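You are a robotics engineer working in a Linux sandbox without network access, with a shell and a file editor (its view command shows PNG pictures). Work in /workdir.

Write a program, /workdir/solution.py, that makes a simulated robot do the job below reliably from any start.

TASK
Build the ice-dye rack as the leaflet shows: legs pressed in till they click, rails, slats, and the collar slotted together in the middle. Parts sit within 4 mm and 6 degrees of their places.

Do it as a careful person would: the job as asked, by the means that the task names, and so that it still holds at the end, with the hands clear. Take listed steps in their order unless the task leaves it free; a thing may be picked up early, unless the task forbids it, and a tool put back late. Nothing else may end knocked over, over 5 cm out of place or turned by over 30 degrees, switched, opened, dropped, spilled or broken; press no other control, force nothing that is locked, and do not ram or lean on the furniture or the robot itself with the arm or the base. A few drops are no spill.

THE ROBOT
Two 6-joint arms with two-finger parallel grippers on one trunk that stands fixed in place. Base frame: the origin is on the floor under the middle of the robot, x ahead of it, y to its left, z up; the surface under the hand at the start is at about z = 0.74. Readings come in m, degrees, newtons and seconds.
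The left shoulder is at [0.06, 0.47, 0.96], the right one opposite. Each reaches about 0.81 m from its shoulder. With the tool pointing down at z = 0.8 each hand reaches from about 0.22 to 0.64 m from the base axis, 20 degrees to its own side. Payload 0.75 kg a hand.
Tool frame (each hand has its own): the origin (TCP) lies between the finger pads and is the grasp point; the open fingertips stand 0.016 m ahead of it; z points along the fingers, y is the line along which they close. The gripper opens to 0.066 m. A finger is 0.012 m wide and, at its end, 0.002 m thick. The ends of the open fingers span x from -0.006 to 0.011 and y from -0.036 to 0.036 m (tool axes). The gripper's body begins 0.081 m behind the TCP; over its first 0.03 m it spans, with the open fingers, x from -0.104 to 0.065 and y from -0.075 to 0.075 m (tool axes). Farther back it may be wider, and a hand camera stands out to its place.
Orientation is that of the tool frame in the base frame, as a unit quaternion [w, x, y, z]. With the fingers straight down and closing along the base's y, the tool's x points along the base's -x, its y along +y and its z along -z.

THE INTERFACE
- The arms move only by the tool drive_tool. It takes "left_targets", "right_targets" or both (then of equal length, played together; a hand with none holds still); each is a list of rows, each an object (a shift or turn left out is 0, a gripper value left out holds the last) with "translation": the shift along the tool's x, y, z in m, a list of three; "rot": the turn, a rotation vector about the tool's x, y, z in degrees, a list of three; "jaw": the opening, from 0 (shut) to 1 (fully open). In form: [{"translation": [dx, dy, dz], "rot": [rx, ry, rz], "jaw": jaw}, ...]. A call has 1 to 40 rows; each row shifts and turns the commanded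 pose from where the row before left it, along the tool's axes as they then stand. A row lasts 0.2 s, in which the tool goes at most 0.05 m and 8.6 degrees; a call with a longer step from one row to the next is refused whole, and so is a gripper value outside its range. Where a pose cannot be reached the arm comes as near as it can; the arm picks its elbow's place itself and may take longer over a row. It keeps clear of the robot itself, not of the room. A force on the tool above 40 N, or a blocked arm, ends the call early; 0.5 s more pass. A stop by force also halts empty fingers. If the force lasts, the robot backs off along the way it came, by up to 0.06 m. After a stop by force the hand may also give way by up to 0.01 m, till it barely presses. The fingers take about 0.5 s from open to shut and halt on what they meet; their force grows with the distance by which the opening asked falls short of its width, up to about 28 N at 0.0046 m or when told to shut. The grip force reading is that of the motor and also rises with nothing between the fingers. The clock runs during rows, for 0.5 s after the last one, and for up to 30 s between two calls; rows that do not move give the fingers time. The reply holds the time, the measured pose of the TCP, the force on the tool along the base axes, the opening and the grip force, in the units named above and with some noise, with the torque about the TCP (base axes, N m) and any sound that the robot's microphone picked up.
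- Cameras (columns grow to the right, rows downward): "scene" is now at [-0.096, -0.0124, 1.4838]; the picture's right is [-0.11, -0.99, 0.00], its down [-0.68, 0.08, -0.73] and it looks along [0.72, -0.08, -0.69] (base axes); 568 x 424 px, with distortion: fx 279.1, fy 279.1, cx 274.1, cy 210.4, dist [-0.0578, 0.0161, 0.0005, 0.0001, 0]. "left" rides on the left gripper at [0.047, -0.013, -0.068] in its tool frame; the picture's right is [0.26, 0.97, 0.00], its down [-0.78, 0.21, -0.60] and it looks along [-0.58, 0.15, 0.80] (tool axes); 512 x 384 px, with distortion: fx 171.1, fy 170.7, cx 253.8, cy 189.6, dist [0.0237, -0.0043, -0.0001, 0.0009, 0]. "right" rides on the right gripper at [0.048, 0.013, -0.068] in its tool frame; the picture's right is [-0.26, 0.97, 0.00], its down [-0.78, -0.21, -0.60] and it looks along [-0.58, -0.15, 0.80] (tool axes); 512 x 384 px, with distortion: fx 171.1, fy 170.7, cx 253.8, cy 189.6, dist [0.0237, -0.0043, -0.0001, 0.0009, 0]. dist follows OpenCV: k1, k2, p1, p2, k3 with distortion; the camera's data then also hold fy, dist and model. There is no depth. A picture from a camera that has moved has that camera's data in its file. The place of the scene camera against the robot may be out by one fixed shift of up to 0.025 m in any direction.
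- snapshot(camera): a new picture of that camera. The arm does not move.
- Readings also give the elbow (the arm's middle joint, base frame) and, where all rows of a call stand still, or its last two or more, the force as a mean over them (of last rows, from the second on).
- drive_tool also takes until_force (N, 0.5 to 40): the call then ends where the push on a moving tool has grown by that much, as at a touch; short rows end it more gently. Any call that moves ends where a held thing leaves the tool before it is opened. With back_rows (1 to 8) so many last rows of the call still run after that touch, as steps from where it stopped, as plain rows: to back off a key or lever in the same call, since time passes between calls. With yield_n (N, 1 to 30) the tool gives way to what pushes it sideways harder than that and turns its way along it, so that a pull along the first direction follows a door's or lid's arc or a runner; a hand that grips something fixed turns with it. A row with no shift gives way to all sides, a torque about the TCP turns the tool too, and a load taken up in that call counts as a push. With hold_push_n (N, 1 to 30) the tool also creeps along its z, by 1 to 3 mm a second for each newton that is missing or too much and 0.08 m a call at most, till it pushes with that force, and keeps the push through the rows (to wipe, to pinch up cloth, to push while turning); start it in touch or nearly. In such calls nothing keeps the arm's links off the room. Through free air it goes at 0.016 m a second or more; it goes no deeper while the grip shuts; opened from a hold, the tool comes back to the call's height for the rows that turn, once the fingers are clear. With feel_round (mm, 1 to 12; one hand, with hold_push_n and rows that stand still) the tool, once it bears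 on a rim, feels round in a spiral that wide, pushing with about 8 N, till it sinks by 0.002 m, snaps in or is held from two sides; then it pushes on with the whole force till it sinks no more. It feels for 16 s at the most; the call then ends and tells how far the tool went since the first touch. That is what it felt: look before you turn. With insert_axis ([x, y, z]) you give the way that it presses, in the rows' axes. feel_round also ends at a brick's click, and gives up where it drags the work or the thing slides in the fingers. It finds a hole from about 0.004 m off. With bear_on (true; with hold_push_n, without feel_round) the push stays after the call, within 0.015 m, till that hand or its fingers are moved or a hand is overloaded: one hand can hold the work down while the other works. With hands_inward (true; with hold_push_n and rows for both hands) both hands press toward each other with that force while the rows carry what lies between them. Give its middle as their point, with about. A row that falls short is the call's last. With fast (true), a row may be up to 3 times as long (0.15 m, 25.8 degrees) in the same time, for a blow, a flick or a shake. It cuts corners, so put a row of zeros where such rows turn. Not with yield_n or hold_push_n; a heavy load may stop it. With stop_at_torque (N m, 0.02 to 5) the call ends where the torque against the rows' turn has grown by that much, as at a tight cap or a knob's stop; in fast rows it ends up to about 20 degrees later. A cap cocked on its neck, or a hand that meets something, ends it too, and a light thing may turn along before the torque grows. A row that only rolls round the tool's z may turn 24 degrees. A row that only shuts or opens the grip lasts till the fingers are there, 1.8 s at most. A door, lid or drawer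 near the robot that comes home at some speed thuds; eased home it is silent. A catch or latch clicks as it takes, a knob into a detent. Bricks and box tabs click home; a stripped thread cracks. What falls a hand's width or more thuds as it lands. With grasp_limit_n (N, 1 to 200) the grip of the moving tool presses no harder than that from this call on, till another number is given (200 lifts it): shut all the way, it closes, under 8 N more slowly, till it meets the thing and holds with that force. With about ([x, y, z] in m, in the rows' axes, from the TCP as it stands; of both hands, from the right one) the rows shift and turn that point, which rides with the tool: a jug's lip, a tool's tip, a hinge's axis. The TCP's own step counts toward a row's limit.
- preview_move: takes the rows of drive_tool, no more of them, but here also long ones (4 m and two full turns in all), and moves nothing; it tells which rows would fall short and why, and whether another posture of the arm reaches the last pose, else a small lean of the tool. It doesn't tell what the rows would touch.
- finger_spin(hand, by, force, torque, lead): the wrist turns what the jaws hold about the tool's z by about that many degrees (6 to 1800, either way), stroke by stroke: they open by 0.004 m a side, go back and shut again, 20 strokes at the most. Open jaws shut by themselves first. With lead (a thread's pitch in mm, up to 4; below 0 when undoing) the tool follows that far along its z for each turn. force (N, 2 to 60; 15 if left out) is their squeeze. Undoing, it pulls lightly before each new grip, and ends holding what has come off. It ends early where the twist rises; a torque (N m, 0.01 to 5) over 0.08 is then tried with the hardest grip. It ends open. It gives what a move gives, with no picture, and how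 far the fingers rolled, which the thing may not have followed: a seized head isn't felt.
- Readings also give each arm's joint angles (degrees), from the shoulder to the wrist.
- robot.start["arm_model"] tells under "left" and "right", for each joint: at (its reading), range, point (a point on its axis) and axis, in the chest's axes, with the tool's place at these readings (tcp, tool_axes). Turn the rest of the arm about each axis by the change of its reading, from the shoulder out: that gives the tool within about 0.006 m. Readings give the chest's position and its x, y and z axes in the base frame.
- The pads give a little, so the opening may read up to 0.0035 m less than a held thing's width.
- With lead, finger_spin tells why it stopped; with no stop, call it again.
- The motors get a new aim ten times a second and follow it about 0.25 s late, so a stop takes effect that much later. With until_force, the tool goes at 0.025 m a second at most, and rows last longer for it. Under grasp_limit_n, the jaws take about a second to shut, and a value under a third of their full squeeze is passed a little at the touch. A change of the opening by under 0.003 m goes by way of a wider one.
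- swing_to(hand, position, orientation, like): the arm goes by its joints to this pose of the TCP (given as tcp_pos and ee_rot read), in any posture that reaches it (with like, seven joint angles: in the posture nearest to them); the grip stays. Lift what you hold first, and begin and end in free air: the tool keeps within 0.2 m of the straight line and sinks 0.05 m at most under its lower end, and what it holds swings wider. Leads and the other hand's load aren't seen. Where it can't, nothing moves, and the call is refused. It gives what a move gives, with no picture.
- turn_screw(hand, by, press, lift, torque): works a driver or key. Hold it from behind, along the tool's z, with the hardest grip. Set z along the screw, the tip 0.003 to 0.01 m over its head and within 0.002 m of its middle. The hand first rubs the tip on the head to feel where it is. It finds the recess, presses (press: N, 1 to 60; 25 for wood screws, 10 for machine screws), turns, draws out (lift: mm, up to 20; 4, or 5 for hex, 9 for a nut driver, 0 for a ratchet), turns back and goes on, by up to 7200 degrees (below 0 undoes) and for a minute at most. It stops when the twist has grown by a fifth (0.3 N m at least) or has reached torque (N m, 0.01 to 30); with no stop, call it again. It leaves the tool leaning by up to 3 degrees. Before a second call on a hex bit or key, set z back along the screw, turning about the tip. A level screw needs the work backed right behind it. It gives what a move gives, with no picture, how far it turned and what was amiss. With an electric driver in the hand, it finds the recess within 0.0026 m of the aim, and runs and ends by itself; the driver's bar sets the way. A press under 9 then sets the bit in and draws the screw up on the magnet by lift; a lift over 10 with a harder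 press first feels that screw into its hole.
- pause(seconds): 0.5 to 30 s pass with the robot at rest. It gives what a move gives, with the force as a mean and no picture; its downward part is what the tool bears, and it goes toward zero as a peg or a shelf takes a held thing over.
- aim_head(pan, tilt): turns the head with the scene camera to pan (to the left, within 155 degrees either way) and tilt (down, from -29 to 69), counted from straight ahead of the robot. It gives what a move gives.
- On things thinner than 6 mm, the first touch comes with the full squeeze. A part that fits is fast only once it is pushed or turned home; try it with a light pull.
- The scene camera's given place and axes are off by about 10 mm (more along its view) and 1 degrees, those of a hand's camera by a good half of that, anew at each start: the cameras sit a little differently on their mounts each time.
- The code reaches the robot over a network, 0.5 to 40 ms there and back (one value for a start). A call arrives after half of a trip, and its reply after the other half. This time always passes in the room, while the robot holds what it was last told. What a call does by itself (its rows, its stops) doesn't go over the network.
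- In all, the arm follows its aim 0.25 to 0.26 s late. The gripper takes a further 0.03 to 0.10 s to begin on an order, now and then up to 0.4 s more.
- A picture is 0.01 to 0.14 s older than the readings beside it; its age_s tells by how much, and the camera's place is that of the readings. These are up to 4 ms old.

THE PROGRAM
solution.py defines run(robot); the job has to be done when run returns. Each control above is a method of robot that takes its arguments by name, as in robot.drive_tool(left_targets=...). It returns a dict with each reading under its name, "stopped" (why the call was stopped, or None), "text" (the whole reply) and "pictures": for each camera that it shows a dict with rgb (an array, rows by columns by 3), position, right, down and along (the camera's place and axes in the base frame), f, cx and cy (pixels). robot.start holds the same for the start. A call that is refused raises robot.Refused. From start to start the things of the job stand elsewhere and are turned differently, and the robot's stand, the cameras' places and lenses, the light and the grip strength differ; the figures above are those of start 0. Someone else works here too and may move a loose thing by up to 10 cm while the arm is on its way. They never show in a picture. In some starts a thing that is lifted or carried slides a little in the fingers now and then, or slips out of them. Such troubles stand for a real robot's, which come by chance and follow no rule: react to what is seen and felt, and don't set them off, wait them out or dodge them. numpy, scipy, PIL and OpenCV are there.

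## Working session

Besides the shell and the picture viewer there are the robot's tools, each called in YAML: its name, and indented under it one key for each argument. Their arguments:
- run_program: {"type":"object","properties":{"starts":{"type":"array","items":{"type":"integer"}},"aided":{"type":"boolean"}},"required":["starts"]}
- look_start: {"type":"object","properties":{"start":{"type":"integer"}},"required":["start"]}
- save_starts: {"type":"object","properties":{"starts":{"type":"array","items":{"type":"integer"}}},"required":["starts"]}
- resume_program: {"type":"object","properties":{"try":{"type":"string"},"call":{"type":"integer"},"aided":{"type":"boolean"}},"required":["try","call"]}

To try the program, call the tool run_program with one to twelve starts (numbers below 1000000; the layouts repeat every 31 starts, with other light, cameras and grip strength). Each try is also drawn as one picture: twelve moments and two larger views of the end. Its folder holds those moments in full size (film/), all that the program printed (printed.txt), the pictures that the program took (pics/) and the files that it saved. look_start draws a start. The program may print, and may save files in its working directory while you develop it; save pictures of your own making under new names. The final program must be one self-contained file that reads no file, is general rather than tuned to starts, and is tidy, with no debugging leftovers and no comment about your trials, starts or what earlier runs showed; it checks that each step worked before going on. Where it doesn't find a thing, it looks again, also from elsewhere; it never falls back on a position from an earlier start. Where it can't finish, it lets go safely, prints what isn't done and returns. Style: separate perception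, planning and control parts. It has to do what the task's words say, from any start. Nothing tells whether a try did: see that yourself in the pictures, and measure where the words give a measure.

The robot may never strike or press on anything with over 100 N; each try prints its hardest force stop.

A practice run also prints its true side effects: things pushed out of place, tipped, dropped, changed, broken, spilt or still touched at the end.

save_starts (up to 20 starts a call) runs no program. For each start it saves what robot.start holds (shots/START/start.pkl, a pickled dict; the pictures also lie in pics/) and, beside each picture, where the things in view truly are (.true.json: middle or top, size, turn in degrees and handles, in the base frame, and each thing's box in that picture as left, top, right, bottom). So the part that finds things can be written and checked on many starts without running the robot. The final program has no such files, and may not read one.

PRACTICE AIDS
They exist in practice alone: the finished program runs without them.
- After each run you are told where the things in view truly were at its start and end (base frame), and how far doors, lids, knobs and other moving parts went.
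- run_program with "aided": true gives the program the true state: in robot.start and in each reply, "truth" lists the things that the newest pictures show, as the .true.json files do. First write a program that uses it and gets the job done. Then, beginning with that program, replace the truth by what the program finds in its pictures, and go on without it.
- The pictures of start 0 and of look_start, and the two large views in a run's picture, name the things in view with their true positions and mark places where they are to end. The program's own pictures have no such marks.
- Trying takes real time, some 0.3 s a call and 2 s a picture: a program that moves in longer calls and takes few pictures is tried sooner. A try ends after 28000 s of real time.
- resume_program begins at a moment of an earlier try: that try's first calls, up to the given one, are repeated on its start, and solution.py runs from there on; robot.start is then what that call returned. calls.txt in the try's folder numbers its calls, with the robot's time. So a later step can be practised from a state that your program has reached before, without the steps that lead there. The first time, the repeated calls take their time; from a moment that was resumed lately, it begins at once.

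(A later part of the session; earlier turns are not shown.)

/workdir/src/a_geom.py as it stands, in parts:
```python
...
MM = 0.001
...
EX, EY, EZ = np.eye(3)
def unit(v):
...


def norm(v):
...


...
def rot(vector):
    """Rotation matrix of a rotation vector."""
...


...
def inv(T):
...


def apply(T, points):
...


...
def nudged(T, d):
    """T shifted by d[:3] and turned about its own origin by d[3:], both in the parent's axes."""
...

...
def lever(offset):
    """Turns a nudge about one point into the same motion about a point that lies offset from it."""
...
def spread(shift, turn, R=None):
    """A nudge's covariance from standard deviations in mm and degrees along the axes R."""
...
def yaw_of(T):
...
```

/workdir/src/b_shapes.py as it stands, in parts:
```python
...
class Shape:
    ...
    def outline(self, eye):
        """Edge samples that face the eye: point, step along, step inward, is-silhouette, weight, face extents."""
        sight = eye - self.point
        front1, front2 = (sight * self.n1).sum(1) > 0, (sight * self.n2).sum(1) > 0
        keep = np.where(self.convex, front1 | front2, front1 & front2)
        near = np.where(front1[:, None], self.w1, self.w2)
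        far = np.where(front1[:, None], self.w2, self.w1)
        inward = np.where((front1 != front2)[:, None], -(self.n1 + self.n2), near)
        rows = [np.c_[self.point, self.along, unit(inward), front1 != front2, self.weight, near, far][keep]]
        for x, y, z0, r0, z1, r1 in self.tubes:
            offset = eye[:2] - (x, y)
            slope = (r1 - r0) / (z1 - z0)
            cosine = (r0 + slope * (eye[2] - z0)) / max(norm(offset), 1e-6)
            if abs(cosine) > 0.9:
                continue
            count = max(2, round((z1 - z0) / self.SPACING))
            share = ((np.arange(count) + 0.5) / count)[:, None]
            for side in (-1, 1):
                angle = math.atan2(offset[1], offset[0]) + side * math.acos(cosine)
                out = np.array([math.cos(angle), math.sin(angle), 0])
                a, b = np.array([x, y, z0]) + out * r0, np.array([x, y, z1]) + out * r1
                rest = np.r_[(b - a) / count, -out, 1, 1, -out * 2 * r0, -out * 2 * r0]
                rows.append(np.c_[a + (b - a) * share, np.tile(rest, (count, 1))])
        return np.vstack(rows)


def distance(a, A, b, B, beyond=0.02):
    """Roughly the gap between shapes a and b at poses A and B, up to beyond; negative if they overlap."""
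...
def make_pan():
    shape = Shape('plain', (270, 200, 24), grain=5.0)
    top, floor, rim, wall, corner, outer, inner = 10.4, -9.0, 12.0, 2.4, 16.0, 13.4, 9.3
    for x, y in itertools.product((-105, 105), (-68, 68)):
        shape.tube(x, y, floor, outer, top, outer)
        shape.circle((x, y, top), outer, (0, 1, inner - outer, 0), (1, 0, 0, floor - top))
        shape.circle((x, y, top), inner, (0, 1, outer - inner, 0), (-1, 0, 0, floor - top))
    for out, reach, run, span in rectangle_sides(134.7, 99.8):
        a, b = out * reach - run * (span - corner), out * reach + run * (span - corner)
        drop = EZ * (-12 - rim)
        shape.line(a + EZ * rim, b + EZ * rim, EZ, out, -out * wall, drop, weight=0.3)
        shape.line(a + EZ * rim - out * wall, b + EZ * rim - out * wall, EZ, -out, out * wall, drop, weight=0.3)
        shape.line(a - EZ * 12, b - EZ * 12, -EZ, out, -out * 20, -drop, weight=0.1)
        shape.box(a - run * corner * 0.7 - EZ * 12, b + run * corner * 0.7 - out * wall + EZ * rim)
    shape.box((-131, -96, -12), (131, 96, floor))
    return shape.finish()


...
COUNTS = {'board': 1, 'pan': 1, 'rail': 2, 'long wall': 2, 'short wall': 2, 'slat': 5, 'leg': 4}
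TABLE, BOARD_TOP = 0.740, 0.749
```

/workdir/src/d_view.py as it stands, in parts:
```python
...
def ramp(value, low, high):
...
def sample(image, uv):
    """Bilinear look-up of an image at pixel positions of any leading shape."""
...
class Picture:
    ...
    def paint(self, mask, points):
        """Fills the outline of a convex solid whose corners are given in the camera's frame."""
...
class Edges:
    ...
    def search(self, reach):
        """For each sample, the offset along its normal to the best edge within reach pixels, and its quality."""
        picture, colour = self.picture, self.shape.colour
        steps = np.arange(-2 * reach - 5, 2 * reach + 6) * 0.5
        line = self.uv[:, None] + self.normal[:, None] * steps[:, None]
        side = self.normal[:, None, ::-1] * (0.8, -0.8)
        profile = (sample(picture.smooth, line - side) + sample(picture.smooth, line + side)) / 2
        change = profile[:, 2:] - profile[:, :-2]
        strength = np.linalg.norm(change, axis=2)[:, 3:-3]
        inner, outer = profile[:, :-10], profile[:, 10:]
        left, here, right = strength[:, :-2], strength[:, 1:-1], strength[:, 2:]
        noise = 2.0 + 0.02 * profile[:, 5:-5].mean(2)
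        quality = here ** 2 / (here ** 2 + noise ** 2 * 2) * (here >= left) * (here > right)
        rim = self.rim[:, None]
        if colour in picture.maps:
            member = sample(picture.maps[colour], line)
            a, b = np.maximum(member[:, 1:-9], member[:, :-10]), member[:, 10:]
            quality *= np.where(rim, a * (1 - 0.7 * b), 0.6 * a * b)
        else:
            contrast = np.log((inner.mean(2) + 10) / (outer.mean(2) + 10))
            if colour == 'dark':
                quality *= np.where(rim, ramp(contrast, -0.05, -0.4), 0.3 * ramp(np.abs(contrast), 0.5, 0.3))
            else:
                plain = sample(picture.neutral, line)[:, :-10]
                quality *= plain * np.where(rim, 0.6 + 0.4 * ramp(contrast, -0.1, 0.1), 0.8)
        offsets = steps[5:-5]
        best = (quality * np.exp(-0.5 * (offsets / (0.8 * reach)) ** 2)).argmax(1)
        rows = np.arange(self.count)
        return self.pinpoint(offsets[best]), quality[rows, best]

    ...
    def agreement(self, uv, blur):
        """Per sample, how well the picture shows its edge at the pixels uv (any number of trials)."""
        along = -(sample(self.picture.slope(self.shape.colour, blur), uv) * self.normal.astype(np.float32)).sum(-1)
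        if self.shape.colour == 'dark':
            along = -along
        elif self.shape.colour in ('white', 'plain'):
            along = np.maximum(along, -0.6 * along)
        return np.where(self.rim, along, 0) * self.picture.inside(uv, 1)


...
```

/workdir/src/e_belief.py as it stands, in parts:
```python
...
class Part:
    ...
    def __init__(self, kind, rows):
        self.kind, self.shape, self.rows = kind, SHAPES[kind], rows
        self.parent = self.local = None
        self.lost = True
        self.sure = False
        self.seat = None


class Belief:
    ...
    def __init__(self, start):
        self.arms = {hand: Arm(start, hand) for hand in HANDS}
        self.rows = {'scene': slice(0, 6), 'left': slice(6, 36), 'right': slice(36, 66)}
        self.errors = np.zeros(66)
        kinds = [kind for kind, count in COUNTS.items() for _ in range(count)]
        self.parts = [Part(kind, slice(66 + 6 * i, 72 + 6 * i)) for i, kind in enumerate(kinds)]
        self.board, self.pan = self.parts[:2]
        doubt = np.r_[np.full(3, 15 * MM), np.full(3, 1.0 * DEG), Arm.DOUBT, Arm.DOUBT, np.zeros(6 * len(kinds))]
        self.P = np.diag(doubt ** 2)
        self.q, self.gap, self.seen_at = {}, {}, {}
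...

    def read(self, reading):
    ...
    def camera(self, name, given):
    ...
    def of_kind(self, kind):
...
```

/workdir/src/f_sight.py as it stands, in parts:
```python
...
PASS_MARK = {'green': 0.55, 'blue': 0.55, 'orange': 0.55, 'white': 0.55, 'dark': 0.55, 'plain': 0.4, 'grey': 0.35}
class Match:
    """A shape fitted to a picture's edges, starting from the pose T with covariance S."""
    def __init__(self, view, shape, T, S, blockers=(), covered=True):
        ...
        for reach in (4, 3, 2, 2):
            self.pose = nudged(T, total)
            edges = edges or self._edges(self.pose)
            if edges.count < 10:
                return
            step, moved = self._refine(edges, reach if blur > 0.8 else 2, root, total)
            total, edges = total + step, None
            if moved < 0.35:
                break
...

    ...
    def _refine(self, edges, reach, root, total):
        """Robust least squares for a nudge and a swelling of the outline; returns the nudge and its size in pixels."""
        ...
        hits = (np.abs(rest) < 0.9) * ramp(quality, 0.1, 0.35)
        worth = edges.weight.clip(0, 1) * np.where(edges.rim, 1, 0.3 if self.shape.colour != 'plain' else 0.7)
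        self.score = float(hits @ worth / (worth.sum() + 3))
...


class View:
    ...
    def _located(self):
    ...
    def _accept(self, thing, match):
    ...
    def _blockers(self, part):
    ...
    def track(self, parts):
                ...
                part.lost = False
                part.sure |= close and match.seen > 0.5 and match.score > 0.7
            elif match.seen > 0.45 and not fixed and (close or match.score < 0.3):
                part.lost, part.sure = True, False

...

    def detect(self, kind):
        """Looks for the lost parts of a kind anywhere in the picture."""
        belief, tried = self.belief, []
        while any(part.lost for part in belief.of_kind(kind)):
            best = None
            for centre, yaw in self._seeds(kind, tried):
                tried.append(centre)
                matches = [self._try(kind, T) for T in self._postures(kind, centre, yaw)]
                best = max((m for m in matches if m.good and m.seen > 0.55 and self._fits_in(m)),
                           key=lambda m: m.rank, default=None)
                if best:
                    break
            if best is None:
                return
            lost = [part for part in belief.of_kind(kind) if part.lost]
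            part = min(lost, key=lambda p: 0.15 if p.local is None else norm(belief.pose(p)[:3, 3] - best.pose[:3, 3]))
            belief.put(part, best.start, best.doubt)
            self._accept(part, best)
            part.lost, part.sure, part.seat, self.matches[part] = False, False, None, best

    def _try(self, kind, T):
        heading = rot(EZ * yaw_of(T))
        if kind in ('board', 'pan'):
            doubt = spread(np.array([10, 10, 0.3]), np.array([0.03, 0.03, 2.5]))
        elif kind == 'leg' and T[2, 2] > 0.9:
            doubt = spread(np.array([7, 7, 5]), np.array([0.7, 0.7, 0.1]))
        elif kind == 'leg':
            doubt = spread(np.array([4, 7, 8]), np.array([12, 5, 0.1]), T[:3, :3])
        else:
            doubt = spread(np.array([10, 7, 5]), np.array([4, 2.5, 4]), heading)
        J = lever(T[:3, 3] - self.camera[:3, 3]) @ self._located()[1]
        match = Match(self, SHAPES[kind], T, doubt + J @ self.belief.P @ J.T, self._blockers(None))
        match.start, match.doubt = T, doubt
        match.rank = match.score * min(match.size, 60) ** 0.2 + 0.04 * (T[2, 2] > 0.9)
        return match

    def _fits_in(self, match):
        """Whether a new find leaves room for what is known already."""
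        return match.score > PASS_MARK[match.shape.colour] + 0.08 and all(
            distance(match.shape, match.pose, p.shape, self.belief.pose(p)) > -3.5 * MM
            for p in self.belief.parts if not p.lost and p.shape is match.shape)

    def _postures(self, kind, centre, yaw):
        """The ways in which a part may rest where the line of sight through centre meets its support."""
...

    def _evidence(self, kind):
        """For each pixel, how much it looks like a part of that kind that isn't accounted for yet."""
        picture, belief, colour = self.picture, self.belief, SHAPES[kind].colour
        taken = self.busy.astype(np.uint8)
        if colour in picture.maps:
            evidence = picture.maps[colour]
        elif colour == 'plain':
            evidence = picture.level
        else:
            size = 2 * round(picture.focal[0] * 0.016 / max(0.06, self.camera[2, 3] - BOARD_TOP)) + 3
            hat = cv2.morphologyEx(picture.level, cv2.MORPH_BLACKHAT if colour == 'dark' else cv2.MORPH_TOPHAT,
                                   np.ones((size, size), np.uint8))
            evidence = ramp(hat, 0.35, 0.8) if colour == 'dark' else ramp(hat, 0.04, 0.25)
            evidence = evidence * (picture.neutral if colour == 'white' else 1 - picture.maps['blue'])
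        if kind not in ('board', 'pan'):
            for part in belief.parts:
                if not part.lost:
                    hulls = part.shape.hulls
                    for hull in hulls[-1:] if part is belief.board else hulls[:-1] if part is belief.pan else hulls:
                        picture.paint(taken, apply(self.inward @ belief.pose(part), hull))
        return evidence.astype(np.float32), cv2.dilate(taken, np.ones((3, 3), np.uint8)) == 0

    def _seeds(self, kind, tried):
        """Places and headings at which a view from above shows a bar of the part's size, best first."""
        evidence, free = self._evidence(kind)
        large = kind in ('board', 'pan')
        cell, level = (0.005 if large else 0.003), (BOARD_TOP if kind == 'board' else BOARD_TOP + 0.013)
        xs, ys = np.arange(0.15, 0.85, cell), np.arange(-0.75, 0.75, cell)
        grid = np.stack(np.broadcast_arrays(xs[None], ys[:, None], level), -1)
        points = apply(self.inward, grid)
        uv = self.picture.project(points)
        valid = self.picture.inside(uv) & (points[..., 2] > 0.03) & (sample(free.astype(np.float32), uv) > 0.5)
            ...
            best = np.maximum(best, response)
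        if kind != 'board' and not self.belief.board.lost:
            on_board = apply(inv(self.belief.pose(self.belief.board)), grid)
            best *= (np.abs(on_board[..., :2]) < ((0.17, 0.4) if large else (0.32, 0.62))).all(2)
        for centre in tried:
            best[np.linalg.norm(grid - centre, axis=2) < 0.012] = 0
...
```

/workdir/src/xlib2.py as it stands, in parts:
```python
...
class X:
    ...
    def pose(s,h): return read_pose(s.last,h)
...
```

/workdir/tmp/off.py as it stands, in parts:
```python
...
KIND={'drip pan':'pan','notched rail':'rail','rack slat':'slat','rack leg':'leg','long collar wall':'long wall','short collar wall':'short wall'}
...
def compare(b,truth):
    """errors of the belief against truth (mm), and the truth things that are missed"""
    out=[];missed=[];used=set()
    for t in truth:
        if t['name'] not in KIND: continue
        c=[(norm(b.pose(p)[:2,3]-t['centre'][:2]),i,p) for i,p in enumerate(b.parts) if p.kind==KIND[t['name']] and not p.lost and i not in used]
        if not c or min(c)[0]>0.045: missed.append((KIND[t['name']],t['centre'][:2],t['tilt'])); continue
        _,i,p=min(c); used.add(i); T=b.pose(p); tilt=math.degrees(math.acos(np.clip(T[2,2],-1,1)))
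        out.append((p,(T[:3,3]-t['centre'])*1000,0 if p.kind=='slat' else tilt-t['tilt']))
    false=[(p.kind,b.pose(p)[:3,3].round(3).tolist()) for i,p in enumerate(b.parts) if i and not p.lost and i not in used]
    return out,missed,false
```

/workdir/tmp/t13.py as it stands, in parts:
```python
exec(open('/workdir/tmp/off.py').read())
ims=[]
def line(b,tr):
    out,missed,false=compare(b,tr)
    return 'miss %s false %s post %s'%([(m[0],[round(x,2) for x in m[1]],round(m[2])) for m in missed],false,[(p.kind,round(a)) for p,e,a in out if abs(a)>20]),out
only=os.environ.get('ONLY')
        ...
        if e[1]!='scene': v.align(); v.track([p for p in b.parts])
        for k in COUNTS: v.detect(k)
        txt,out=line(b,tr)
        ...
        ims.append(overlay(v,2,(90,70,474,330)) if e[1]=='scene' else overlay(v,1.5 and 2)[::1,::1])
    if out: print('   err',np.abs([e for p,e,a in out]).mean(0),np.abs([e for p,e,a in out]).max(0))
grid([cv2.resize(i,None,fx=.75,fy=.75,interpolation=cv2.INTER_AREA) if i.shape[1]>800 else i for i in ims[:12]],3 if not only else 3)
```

```bash
cd /workdir && python3 - <<'EOF'
import re
s=open('src/f_sight.py').read()
old=s[s.index("    def detect(self, kind):"):s.index("    def _postures(self")]
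new='''    def detect(self, kind):
        """Looks for the lost parts of a kind anywhere in the picture."""
        belief, tried = self.belief, []
        while any(part.lost for part in belief.of_kind(kind)):
            best, (evidence, free) = None, self._evidence(kind)
            for centre, yaw in self._seeds(kind, evidence, free, tried):
                tried.append(centre)
                matches = [self._try(kind, T) for T in self._postures(kind, centre, yaw)]
                best = max((m for m in matches if self._credible(m, evidence)), key=lambda m: m.rank, default=None)
                if best:
                    break
            if best is None:
                return
            lost = [part for part in belief.of_kind(kind) if part.lost]
            part = min(lost, key=lambda p: 0.15 if p.local is None else norm(belief.pose(p)[:3, 3] - best.pose[:3, 3]))
            belief.put(part, best.start, best.doubt)
            self._accept(part, best)
            part.lost, part.sure, part.seat, self.matches[part] = False, False, None, best

    def _try(self, kind, T):
        heading = rot(EZ * yaw_of(T))
        if kind in ('board', 'pan'):
            doubt = spread(np.array([10, 10, 0.3]), np.array([0.03, 0.03, 2.5]))
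        elif kind == 'leg' and T[2, 2] > 0.9:
            doubt = spread(np.array([7, 7, 5]), np.array([0.7, 0.7, 0.1]))
        elif kind == 'leg':
            doubt = spread(np.array([4, 7, 8]), np.array([12, 5, 0.1]), T[:3, :3])
        else:
            doubt = spread(np.array([10, 7, 5]), np.array([4, 2.5, 4]), heading)
        J = lever(T[:3, 3] - self.camera[:3, 3]) @ self._located()[1]
        match = Match(self, SHAPES[kind], T, doubt + J @ self.belief.P @ J.T, self._blockers(None))
        match.start, match.doubt = T, doubt
        coarse = norm(T[:3, 3] - self.camera[:3, 3]) / self.picture.focal[0] / MM
        match.rank = match.score + 0.06 * coarse * (T[2, 2] > 0.9) + 0.1 * math.log(min(match.size + 1, 60))
        return match

    def _credible(self, match, evidence):
        """Whether a new find is clear, has the right colour inside, and leaves room for what is known already."""
        if not match.good or match.seen < 0.55 or match.score < PASS_MARK[match.shape.colour] + 0.08:
            return False
        edges = match.edges
        inside = sample(evidence, (edges.uv - 1.4 * edges.normal)[edges.rim])
        return (match.shape.colour == 'plain' or inside.mean() > 0.5) and all(
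            distance(match.shape, match.pose, p.shape, self.belief.pose(p)) > -3.5 * MM
            for p in self.belief.parts if not p.lost and p.shape is match.shape)

'''
s=s.replace(old,new)
old=s[s.index("    def _evidence(self"):s.index("        large = kind in")]
new='''    def _evidence(self, kind):
        """For each pixel, how much it looks like a part of that kind, and whether it is still unaccounted for."""
        picture, belief, colour = self.picture, self.belief, SHAPES[kind].colour
        taken = self.busy.astype(np.uint8)
        size = 2 * round(picture.focal[0] * 0.016 / max(0.06, self.camera[2, 3] - BOARD_TOP)) + 3
        if colour in picture.maps:
            evidence = picture.maps[colour]
        elif colour == 'plain':
            board = np.zeros_like(taken)
            if not belief.board.lost:
                picture.paint(board, apply(self.inward @ belief.pose(belief.board), belief.board.shape.hulls[0]))
            ground = picture.level[(board > 0) & (picture.neutral > 0.5)]
            evidence = ramp(picture.level - (np.median(ground) if len(ground) else 9), 0.02, 0.2) * picture.neutral
        elif colour == 'dark':
            hat = cv2.morphologyEx(picture.level, cv2.MORPH_BLACKHAT, np.ones((size, size), np.uint8))
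            evidence = ramp(hat, 0.3, 0.7) * (1 - np.maximum(picture.maps['blue'], picture.maps['green']))
        else:
            hat = cv2.morphologyEx(picture.level, cv2.MORPH_TOPHAT, np.ones((size, size), np.uint8))
            ground = cv2.medianBlur((picture.level * 45).clip(0, 255).astype(np.uint8), min(4 * size + 1, 99)) / 45
            evidence = ramp(np.minimum(hat, picture.level - ground), 0.03, 0.16) * picture.neutral
        if kind not in ('board', 'pan'):
            for part in belief.parts:
                if not part.lost:
                    hulls = part.shape.hulls
                    for hull in hulls[-1:] if part is belief.board else hulls[:-1] if part is belief.pan else hulls:
                        picture.paint(taken, apply(self.inward @ belief.pose(part), hull))
        return evidence.astype(np.float32), cv2.dilate(taken, np.ones((3, 3), np.uint8)) == 0

    def _seeds(self, kind, evidence, free, tried):
        """Places and headings at which a view from above shows a bar of the part's size, best first."""
'''
s=s.replace(old,new)
s=s.replace('''            best *= (np.abs(on_board[..., :2]) < ((0.17, 0.4) if large else (0.32, 0.62))).all(2)
''','''            low, high = ((-0.12, -0.3), (0.12, 0.3)) if large else ((-0.195, -0.6), (0.3, 0.6))
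            best *= ((on_board[..., :2] > low) & (on_board[..., :2] < high)).all(2)
''')
s=s.replace('''        self.pose = nudged(T, total)
        self.surprise''','''        self.pose = nudged(T, total)
        self.surprise''')
s=s.replace('''            step, moved = self._refine(edges, reach if blur > 0.8 else 2, root, total)
            total, edges = total + step, None
''','''            step, moved = self._refine(edges, reach if blur > 0.8 else 2, root, total)
            total, self.edges, edges = total + step, edges, None
''')
open('src/f_sight.py','w').write(s)
s=open('tmp/off.py').read()
s=s.replace('''    out=[];missed=[];used=set()
''','''    out=[];missed=[];used=set()
    pairs=np.array([b.pose(p)[:3,3]-t['centre'] for t in truth if t['name'] in KIND for p in b.parts if p.kind==KIND[t['name']] and not p.lost] or [np.zeros(3)])
    votes=(np.linalg.norm(pairs[:,None,:2]-pairs[None,:,:2],axis=2)<0.012)*(np.linalg.norm(pairs[:,:2],axis=1)<0.07)[:,None]
    off=pairs[votes[votes.sum(1).argmax()]].mean(0) if votes.any() else np.zeros(3)
''').replace("norm(b.pose(p)[:2,3]-t['centre'][:2])","norm(b.pose(p)[:2,3]-off[:2]-t['centre'][:2])").replace(">0.045",">0.035").replace("(T[:3,3]-t['centre'])*1000","(T[:3,3]-t['centre']-off)*1000").replace("return out,missed,false","compare.off=off\n    return out,missed,false")
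open('tmp/off.py','w').write(s)
s=open('tmp/t13.py').read()
s=s.replace("print('   err',","print('   off',compare.off*1000,'err',")
open('tmp/t13.py','w').write(s)
EOF
ONLY=scene timeout 300 python3 tmp/t13.py 31 32 33 36 39 42 44 49 50 56 57 59
```

```text
31 scene 6.6s bo0.83 pa0.71 ra0.88 ra0.86 lo0.93 lo0.80 sh0.65 sh0.86 sl0.96 sl0.94 sl0.94 sl0.96 sl0.67 le0.83 le0.66 le0.74 le0.86 
      miss [('slat', [0.31, 0.32], 0)] false [('slat', [0.781, 0.272, 0.754])] post [('short wall', -102)]
   off [-2.72 10.49  0.31] err [8.5  3.6  5.03] [18.99 12.53 17.77]
32 scene 6.4s bo0.84 pa0.58 ra0.88 ra0.83 lo0.91 sh0.87 sl0.95 sl0.95 sl0.95 sl0.95 sl0.95 le0.78 
      miss [('long wall', [0.47, -0.4], 0), ('short wall', [0.52, -0.53], 0), ('leg', [0.38, -0.23], 0), ('leg', [0.66, -0.17], 0), ('leg', [0.62, -0.53], 0)] false [] post []
   off [25.13 12.93 -1.02] err [7.27 2.16 4.26] [15.29  6.44  8.2 ]
33 scene 6.2s bo0.65 pa0.73 ra0.87 ra0.86 lo0.90 lo0.91 sh0.81 sh0.86 sl0.95 sl0.93 sl0.95 sl0.73 sl0.94 le0.88 le0.85 le0.88 le0.72 
      miss [('slat', [0.44, 0.49], 0), ('leg', [0.66, -0.07], 0)] false [('slat', [0.317, 0.268, 0.746]), ('leg', [0.669, -0.411, 0.757])] post []
   off [17.79 35.11  0.59] err [6.28 4.33 3.35] [18.65 13.1   7.98]
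36 scene 6.5s bo0.80 pa0.83 ra0.87 ra0.86 lo0.94 lo0.92 sh0.92 sh0.91 sl0.95 sl0.95 sl0.95 sl0.95 sl0.91 le0.87 le0.86 le0.67 le0.64 
      miss [('slat', [0.44, 0.42], 4), ('leg', [0.62, -0.14], 0)] false [('slat', [0.245, -0.104, 0.747]), ('leg', [0.406, 0.569, 0.755])] post []
   off [-13.89  -3.51   0.16] err [11.32  2.59  3.47] [27.18  5.74  8.19]
39 scene 6.4s bo0.70 pa0.64 ra0.84 ra0.82 lo0.88 lo0.92 sh0.82 sh0.66 sl0.95 sl0.95 sl0.95 sl0.96 sl0.95 le0.86 le0.84 
      miss [('leg', [0.61, -0.21], 0), ('leg', [0.5, -0.48], 90)] false [] post []
   off [-9.81  9.27 -0.06] err [8.89 5.03 3.94] [23.46 10.8  10.2 ]
42 scene 6.4s bo0.72 pa0.76 ra0.86 ra0.85 lo0.94 lo0.94 sh0.76 sh0.77 sl0.95 sl0.94 sl0.95 sl0.93 sl0.96 le0.85 le0.75 le0.74 le0.71 
      miss [('leg', [0.62, -0.13], 0)] false [('leg', [0.393, 0.584, 0.756])] post [('short wall', -88)]
   off [ 6.3  13.26 -1.37] err [6.13 3.48 3.93] [22.94  9.67 20.95]
44 scene 6.6s bo0.86 pa0.69 ra0.89 ra0.89 lo0.93 lo0.91 sh0.92 sh0.82 sl0.95 sl0.95 sl0.95 sl0.94 sl0.96 le0.76 le0.91 le0.78 le0.76 
      miss [('leg', [0.29, -0.03], 0)] false [('leg', [0.372, 0.531, 0.757])] post [('leg', 115)]
   off [-2.2  11.49 -5.38] err [5.43 3.14 4.88] [11.71  7.61 13.37]
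49 scene 7.1s bo0.85 pa0.68 ra0.90 ra0.80 lo0.87 sh0.75 sh0.88 sl0.94 sl0.94 sl0.94 sl0.94 sl0.94 le0.86 le0.81 
      miss [('long wall', [0.5, -0.5], 0), ('leg', [0.43, -0.06], 0), ('leg', [0.52, -0.46], 0)] false [] post []
   off [30.02  2.02 -1.66] err [8.62 4.38 3.16] [22.82 10.72  7.35]
50 scene 6.3s bo0.80 pa0.51 ra0.88 ra0.89 lo0.93 lo0.93 sh0.91 sl0.96 sl0.95 sl0.95 sl0.95 sl0.95 le0.83 le0.89 le0.86 
      miss [('short wall', [0.51, -0.5], 0), ('leg', [0.66, -0.14], 0)] false [] post []
   off [-11.94  14.17  -3.32] err [4.25 4.01 3.35] [ 8.02  7.48 10.76]
56 scene 6.0s bo0.76 pa0.56 ra0.88 ra0.88 lo0.85 lo0.93 sh0.92 sh0.82 sl0.95 sl0.95 sl0.95 sl0.95 sl0.95 le0.82 le0.84 
      miss [('leg', [0.59, -0.28], 0), ('leg', [0.49, -0.53], 90)] false [] post []
   off [53.85  1.64 -3.96] err [5.71 3.21 3.44] [8.6  6.53 5.24]
57 scene 5.8s bo0.80 pa0.65 ra0.87 ra0.81 lo0.90 lo0.91 sh0.82 sh0.76 sl0.95 sl0.95 sl0.95 sl0.95 sl0.79 le0.84 
      miss [('slat', [0.44, 0.39], 5), ('leg', [0.34, 0.01], 0), ('leg', [0.62, -0.23], 0), ('leg', [0.35, -0.1], 0)] false [('slat', [0.315, 0.209, 0.754])] post [('short wall', -87)]
   off [25.78 20.13  0.45] err [11.27  3.77  5.82] [25.12  9.62 19.28]
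59 scene 5.9s bo0.86 pa0.71 ra0.85 ra0.86 lo0.95 lo0.91 sh0.74 sh0.88 sl0.95 sl0.95 sl0.95 sl0.95 sl0.95 le0.84 le0.84 le0.84 le0.66 
      miss [('leg', [0.62, -0.01], 0)] false [('leg', [0.655, -0.448, 0.756])] post [('short wall', -88)]
   off [16.77  9.64 -2.44] err [8.45 3.66 5.  ] [27.54  9.41 23.39]
```

View /workdir/tmp/a.png

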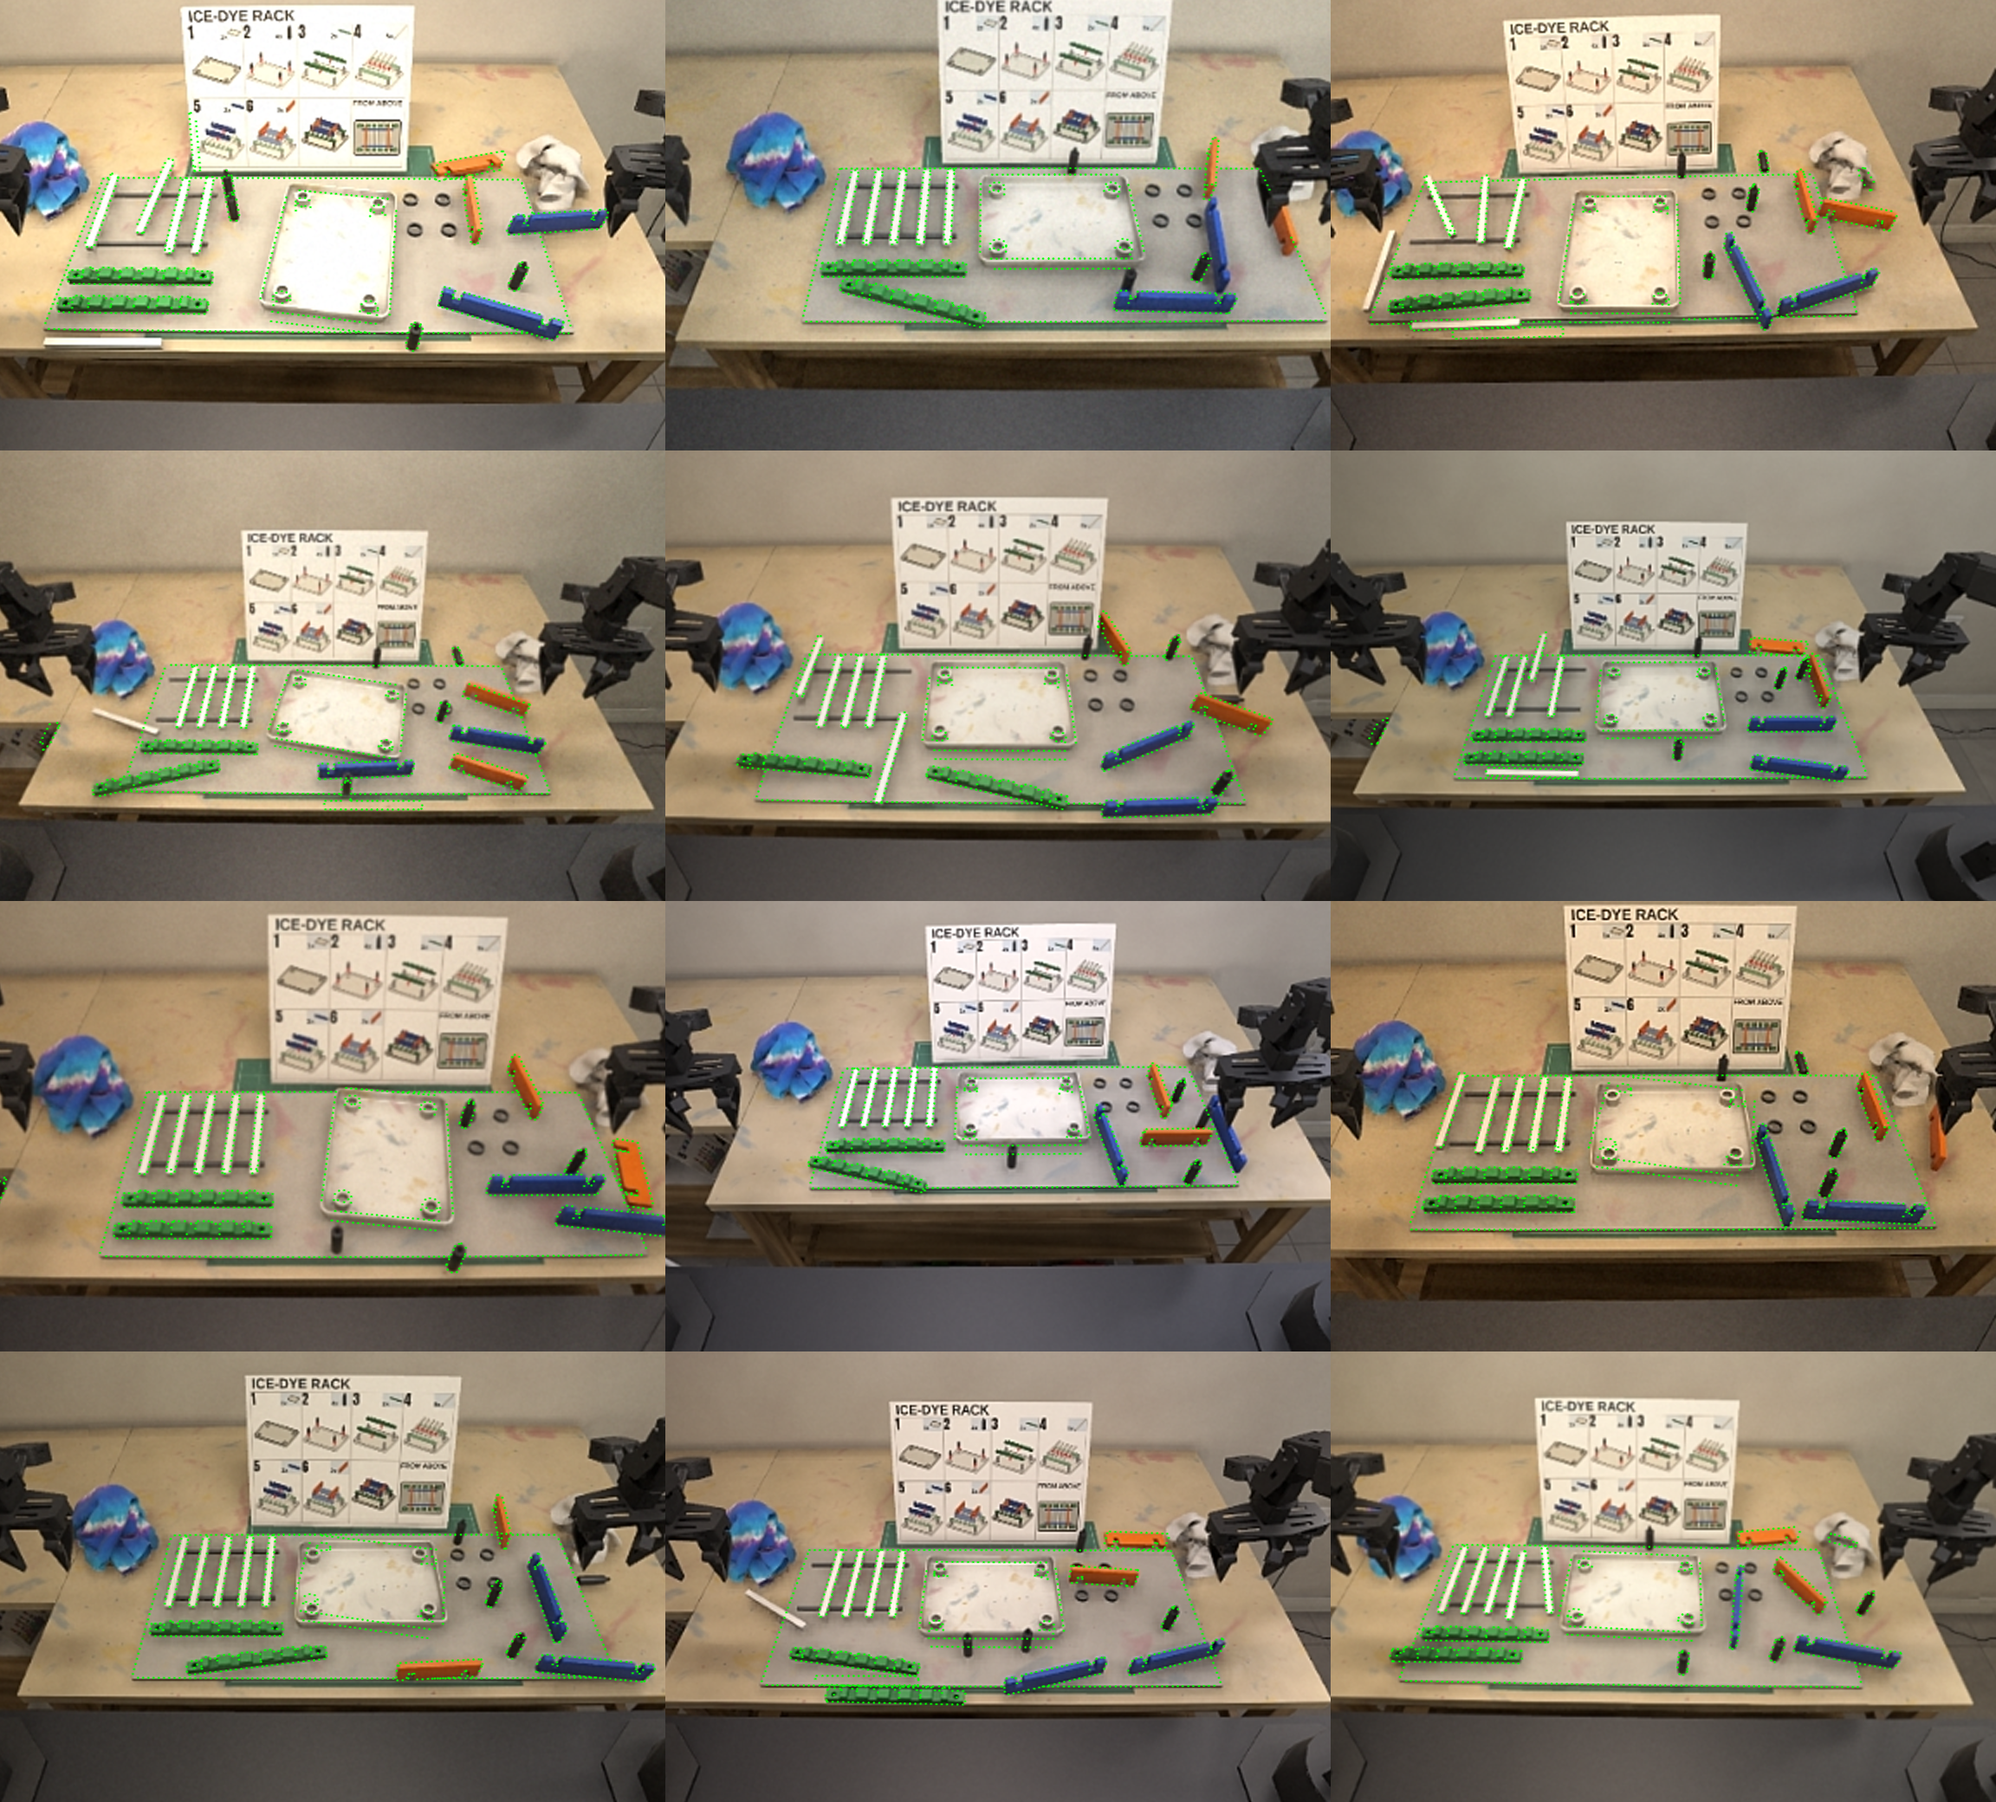

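```bash
cd /workdir && python3 - <<'EOF'
import re
s=open('src/b_shapes.py').read()
s=s.replace('''        """Edge samples that face the eye: point, step along, step inward, is-silhouette, weight, face extents."""''','''        """Edge samples that face the eye: point, step along, step inward, is-silhouette, weight, face extents.

        The pan shows by its shading alone: there inward means toward the brighter, upturned face.
        """''')
s=s.replace('''        rows = [np.c_[self.point, self.along, unit(inward), front1 != front2, self.weight, near, far][keep]]
''','''        rim, shaded = front1 != front2, self.colour == 'plain'
        if shaded:
            inward, rim = inward * np.where(np.where(front1, self.n1[:, 2], self.n2[:, 2]) > 0.5, 1, -1)[:, None], keep
        rows = [np.c_[self.point, self.along, unit(inward), rim, self.weight, near, far][keep]]
''')
s=s.replace("rest = np.r_[(b - a) / count, -out, 1, 1,","rest = np.r_[(b - a) / count, out if shaded else -out, 1, 1,")
s=s.replace("        shape.line(a - EZ * 12, b - EZ * 12, -EZ, out, -out * 20, -drop, weight=0.1)\n","")
s=s.replace("TABLE, BOARD_TOP","SPARES = {'leg': 2, 'slat': 2, 'long wall': 1, 'short wall': 1}\nTABLE, BOARD_TOP")
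open('src/b_shapes.py','w').write(s)

s=open('src/d_view.py').read()
s=s.replace('''            else:
                plain = sample(picture.neutral, line)[:, :-10]
''','''            elif colour == 'plain':
                darkening = -change.sum(2)[:, 4:-4]
                quality *= (darkening > 0) * sample(picture.neutral, line)[:, 3:-7]
            else:
                plain = sample(picture.neutral, line)[:, :-10]
''')
s=s.replace("elif self.shape.colour in ('white', 'plain'):","elif self.shape.colour == 'white':")
open('src/d_view.py','w').write(s)

s=open('src/e_belief.py').read()
s=s.replace("for _ in range(count)]","for _ in range(count + SPARES.get(kind, 0))]")
s=s.replace("        self.sure = False\n","        self.sightings = 0\n")
open('src/e_belief.py','w').write(s)

s=open('src/f_sight.py').read()
s=s.replace("np.where(edges.rim, 1, 0.3 if self.shape.colour != 'plain' else 0.7)","np.where(edges.rim, 1, 0.3)")
s=s.replace("                part.sure |= close and match.seen > 0.5 and match.score > 0.7\n","                part.sightings += match.seen > 0.4\n")
s=s.replace("part.lost, part.sure = True, False","part.lost = True")
s=s.replace("part.lost, part.sure, part.seat, self.matches[part] = False, False, None, best","part.lost, part.sightings, part.seat, self.matches[part] = False, 1, None, best")
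old=s[s.index("        if kind not in ('board', 'pan'):\n            for part in belief.parts:"):s.index("        return evidence.astype")]
new='''        for part in belief.parts:
            if not part.lost and (part.kind == kind or (part.kind, kind) == ('pan', 'slat')):
                for hull in part.shape.hulls[:-1] if part is belief.pan else part.shape.hulls:
                    picture.paint(taken, apply(self.inward @ belief.pose(part), hull))
'''
s=s.replace(old,new)
old=s[s.index("        if kind != 'board' and not self.belief.board.lost:"):s.index("        for centre in tried:")]
s=s.replace(old,"        best *= self._on_table(kind, grid)\n")
s=s.replace('''    def _postures(self''','''    def _on_table(self, kind, points):
        """Whether points lie where a part of that kind can be: on the table, and not behind the leaflet."""
        if self.belief.board.lost:
            return np.ones(np.shape(points)[:-1], bool)
        x, y, _ = np.moveaxis(apply(inv(self.belief.pose(self.belief.board)), points), -1, 0)
        if kind == 'pan':
            return (np.abs(x) < 0.12) & (np.abs(y) < 0.3)
        return (x > -0.205) & (x < np.where(np.abs(y) < 0.21, 0.205, 0.3)) & (y > -0.58) & (y < 0.53)

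    def _postures(self''')
s=s.replace("if self._credible(m, evidence))","if self._credible(m, evidence) and self._on_table(kind, m.pose[:3, 3])),\n                          ").replace(",\n                          , key",",\n                           key")
open('src/f_sight.py','w').write(s)
EOF
python3 - <<'EOF'
import re,numpy as np
txt=open('/workdir/tmp/table.txt').read()
P=[]
for blk in txt.split('== start')[1:]:
    rows=[(m.group(1).strip(),eval(m.group(2))) for m in re.finditer(r'\n\s+([a-z ]+?)\s+(\[[^\]]*\]) yaw',blk)]
    sl=[p for n,p in rows if n=='rack slat']
    xs=[p[0] for p in sl]; bx=max((0.45,0.5,0.55),key=lambda b:sum(abs(x-b-0.057)<0.002 for x in xs))
    P+= [(n,p[0]-bx,p[1]) for n,p in rows]
for k in set(n for n,_,_ in P):
    a=np.array([(x,y) for n,x,y in P if n==k]); print(k,a.min(0).round(3),a.max(0).round(3))
EOF
ONLY=scene timeout 300 python3 tmp/t13.py 31 32 33 36 39 42 44 49 50 56 57 59
```

```text
rack slat [-0.194 -0.071] [0.17 0.49]
short collar wall [-0.167 -0.536] [ 0.214 -0.106]
long collar wall [-0.185 -0.504] [ 0.04  -0.011]
notched rail [-0.193 -0.029] [-0.064  0.425]
drip pan [-0.061 -0.161] [0.051 0.066]
rack leg [-0.192 -0.532] [0.266 0.166]
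31 scene 9.0s bo0.83 pa0.76 ra0.88 ra0.88 lo0.92 lo0.81 sh0.65 sh0.86 sl0.94 sl0.94 sl0.95 sl0.96 sl0.97 sl0.91 sl0.81 le0.86 le0.73 le0.71 le0.63 le0.83 
      miss [] false [('slat', [0.291, 0.046, 0.753]), ('slat', [0.326, 0.318, 0.752]), ('leg', [0.683, -0.444, 0.756])] post [('short wall', -103)]
   off [-8.89 11.9  -0.52] err [7.71 1.9  4.85] [28.44  7.41 19.05]
32 scene 8.4s bo0.84 pa0.74 ra0.88 ra0.84 lo0.91 lo0.90 sh0.87 sl0.95 sl0.95 sl0.95 sl0.95 sl0.94 sl0.92 sl0.81 le0.78 le0.79 le0.73 
      miss [('short wall', [0.52, -0.53], 0), ('leg', [0.62, -0.53], 0)] false [('slat', [0.35, -0.268, 0.754]), ('slat', [0.794, -0.341, 0.754])] post []
   off [22.29 17.43 -3.94] err [5.26 2.39 3.25] [8.84 5.49 5.08]
33 scene 8.7s bo0.65 pa0.78 ra0.85 ra0.88 lo0.89 lo0.90 sh0.79 sh0.86 sl0.95 sl0.94 sl0.95 sl0.85 sl0.84 sl0.90 sl0.92 le0.89 le0.88 le0.85 le0.79 le0.69 
      miss [('slat', [0.44, 0.49], 0), ('slat', [0.32, 0.3], 0)] false [('slat', [0.786, -0.108, 0.753]), ('slat', [0.773, 0.328, 0.752]), ('slat', [0.304, -0.055, 0.753]), ('slat', [0.301, 0.136, 0.753]), ('leg', [0.71, -0.33, 0.757])] post []
   off [ 4.93 37.23 -2.26] err [4.43 3.64 2.83] [ 8.    7.57 10.04]
36 scene 8.9s bo0.80 pa0.72 ra0.88 ra0.86 lo0.94 lo0.92 sh0.92 sh0.93 sl0.95 sl0.95 sl0.95 sl0.95 sl0.74 sl0.92 sl0.68 le0.88 le0.89 le0.74 le0.64 le0.65 
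      miss [] false [('slat', [0.268, -0.09, 0.751]), ('slat', [0.716, 0.17, 0.752]), ('leg', [0.607, -0.047, 0.756])] post []
   off [-17.06  -6.81  -0.12] err [9.04 2.43 3.79] [22.2   6.5   9.61]
39 scene 8.2s bo0.70 pa0.77 ra0.83 ra0.80 lo0.88 lo0.92 sh0.85 sh0.71 sl0.95 sl0.95 sl0.95 sl0.96 sl0.91 sl0.89 sl0.90 le0.83 le0.84 le0.80 
      miss [('leg', [0.5, -0.48], 90)] false [('slat', [0.719, -0.25, 0.748]), ('slat', [0.248, 0.278, 0.745])] post []
   off [-15.92  12.89  -0.53] err [9.5  3.3  3.38] [26.5   5.96  9.04]
42 scene 7.7s bo0.72 pa0.76 ra0.87 ra0.86 lo0.93 lo0.94 sh0.76 sh0.79 sl0.94 sl0.95 sl0.95 sl0.93 sl0.96 sl0.82 sl0.64 le0.88 le0.75 le0.81 le0.69 le0.64 le0.75 
      miss [] false [('slat', [0.744, -0.238, 0.748]), ('slat', [0.736, 0.202, 0.751]), ('leg', [0.628, -0.07, 0.756]), ('leg', [0.482, -0.389, 0.757])] post [('short wall', -88)]
   off [ 5.5  12.7  -2.39] err [5.69 3.17 3.95] [23.19  8.72 21.04]
44 scene 8.0s bo0.86 pa0.75 ra0.88 ra0.89 lo0.92 lo0.91 sh0.89 sh0.80 sl0.95 sl0.94 sl0.95 sl0.95 sl0.96 sl0.79 sl0.79 le0.76 le0.92 le0.77 le0.83 le0.67 le0.64 
      miss [] false [('slat', [0.278, 0.234, 0.757]), ('slat', [0.725, -0.336, 0.753]), ('leg', [0.575, -0.375, 0.758]), ('leg', [0.616, -0.126, 0.755])] post [('leg', 115)]
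   off [-3.56 11.79 -5.26] err [5.39 3.15 4.71] [11.27  7.3  13.24]
49 scene 8.3s bo0.85 pa0.67 ra0.88 ra0.80 lo0.88 sh0.77 sh0.88 sl0.94 sl0.94 sl0.94 sl0.94 sl0.94 sl0.85 sl0.86 le0.79 le0.87 le0.84 le0.71 le0.73 le0.64 
      miss [('long wall', [0.5, -0.5], 0), ('leg', [0.52, -0.46], 0)] false [('slat', [0.378, 0.248, 0.748]), ('slat', [0.371, -0.408, 0.752]), ('leg', [0.604, -0.385, 0.758]), ('leg', [0.745, -0.18, 0.755]), ('leg', [0.765, -0.515, 0.757])] post []
   off [20.63  5.04 -1.44] err [6.75 2.07 3.06] [16.54  6.05  6.32]
50 scene 8.2s bo0.80 pa0.78 ra0.88 ra0.89 lo0.93 lo0.93 sh0.91 sl0.95 sl0.94 sl0.94 sl0.95 sl0.95 sl0.89 sl0.88 le0.86 le0.83 le0.89 le0.82 
      miss [('short wall', [0.51, -0.5], 0)] false [('slat', [0.765, -0.264, 0.751]), ('slat', [0.309, 0.223, 0.752])] post []
   off [-18.85  15.78  -2.94] err [4.75 3.15 3.17] [ 9.41  5.58 10.45]
56 scene 8.5s bo0.76 pa0.78 ra0.88 ra0.88 lo0.85 lo0.92 sh0.92 sh0.82 sl0.95 sl0.95 sl0.95 sl0.95 sl0.95 sl0.88 sl0.89 le0.82 le0.81 le0.87 
      miss [('leg', [0.49, -0.53], 90)] false [('slat', [0.312, 0.146, 0.748]), ('slat', [0.311, 0.099, 0.746])] post []
   off [50.09 -2.84 -0.77] err [10.6   2.51  2.85] [25.73  6.7   7.07]
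57 scene 8.8s bo0.80 pa0.70 ra0.82 ra0.86 lo0.90 lo0.93 sh0.83 sh0.76 sl0.95 sl0.95 sl0.95 sl0.95 sl0.77 sl0.78 sl0.92 le0.81 le0.84 le0.90 le0.82 le0.79 
      miss [('slat', [0.44, 0.39], 5)] false [('slat', [0.301, 0.205, 0.754]), ('slat', [0.748, 0.2, 0.753]), ('slat', [0.264, -0.057, 0.752]), ('leg', [0.638, -0.345, 0.756])] post [('short wall', -88)]
   off [13.56 19.54 -0.35] err [7.21 2.62 4.69] [26.41  7.34 19.79]
59 scene 8.6s bo0.86 pa0.73 ra0.84 ra0.85 lo0.93 lo0.89 sh0.71 sh0.84 sl0.95 sl0.95 sl0.95 sl0.95 sl0.95 sl0.65 sl0.85 le0.81 le0.84 le0.81 le0.86 le0.66 
      miss [] false [('slat', [0.748, 0.243, 0.752]), ('slat', [0.742, -0.195, 0.752]), ('leg', [0.638, 0.039, 0.756])] post [('short wall', -88)]
   off [17.56 12.56 -2.88] err [10.16  3.21  4.82] [29.77  8.08 23.2 ]
```

```bash
cd /workdir && python3 - <<'EOF'
s=open('tmp/t13.py').read()
s=s.replace("for k in COUNTS: v.detect(k)","for k in list(COUNTS)[:5] if e[1]=='scene' else list(COUNTS)[1:]: v.detect(k)")
s=s.replace("'miss %s false %s post %s'%([(m[0],[round(x,2) for x in m[1]],round(m[2])) for m in missed],","'miss %s false %s post %s'%([m[0][:2] for m in missed],")
s=s.replace("for i in ims[:12]]","for i in ims[1:7]]")
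open('tmp/t13.py','w').write(s)
EOF
timeout 300 python3 tmp/t13.py 31
```

```text
31 scene 4.1s bo0.83 pa0.76 ra0.88 ra0.88 lo0.92 lo0.81 sh0.65 sh0.86 
      miss ['sl', 'sl', 'sl', 'sl', 'sl', 'le', 'le', 'le', 'le'] false [] post [('short wall', -102)]
31 left 3.8s bo0.80 pa0.71 ra0.86 ra0.86 sl0.96 sl0.96 sl0.96 sl0.95 
      miss ['sl', 'le', 'le', 'le', 'le'] false [] post [('short wall', -102)]
31 right 2.4s bo0.86 pa0.78 lo0.92 lo0.89 sh0.85 le0.84 
      miss ['sl', 'le', 'le', 'le'] false [] post [('short wall', -103)]
31 left 4.9s bo0.81 pa0.87 sl0.93 sl0.95 sl0.94 sl0.98 sl0.71 le0.90 le0.90 le0.76 le0.64 
      miss ['le'] false [('slat', [0.767, 0.248, 0.751]), ('leg', [0.713, 0.263, 0.755]), ('leg', [0.635, 0.153, 0.769])] post [('short wall', -103)]
31 right 1.6s bo0.91 pa0.89 lo0.94 sh0.66 sh0.85 le0.63 
      miss ['le'] false [('slat', [0.766, 0.247, 0.751]), ('leg', [0.713, 0.263, 0.755]), ('leg', [0.635, 0.152, 0.769]), ('leg', [0.673, -0.287, 0.758])] post [('short wall', -98)]
31 right 1.3s bo0.87 pa0.94 sh0.91 
      miss ['le'] false [('slat', [0.766, 0.248, 0.751]), ('leg', [0.713, 0.263, 0.755]), ('leg', [0.635, 0.153, 0.769]), ('leg', [0.674, -0.287, 0.758])] post [('short wall', -98)]
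31 left 1.4s bo0.64 pa0.90 ra0.88 sl0.80 sl0.80 sl0.98 le0.78 
      miss ['le'] false [('slat', [0.768, 0.248, 0.752]), ('leg', [0.714, 0.263, 0.756]), ('leg', [0.636, 0.152, 0.77]), ('leg', [0.674, -0.287, 0.758])] post [('short wall', -98)]
   off [-6.89  5.84 -2.19] err [4.35 2.6  4.21] [15.88  9.64 15.08]
```

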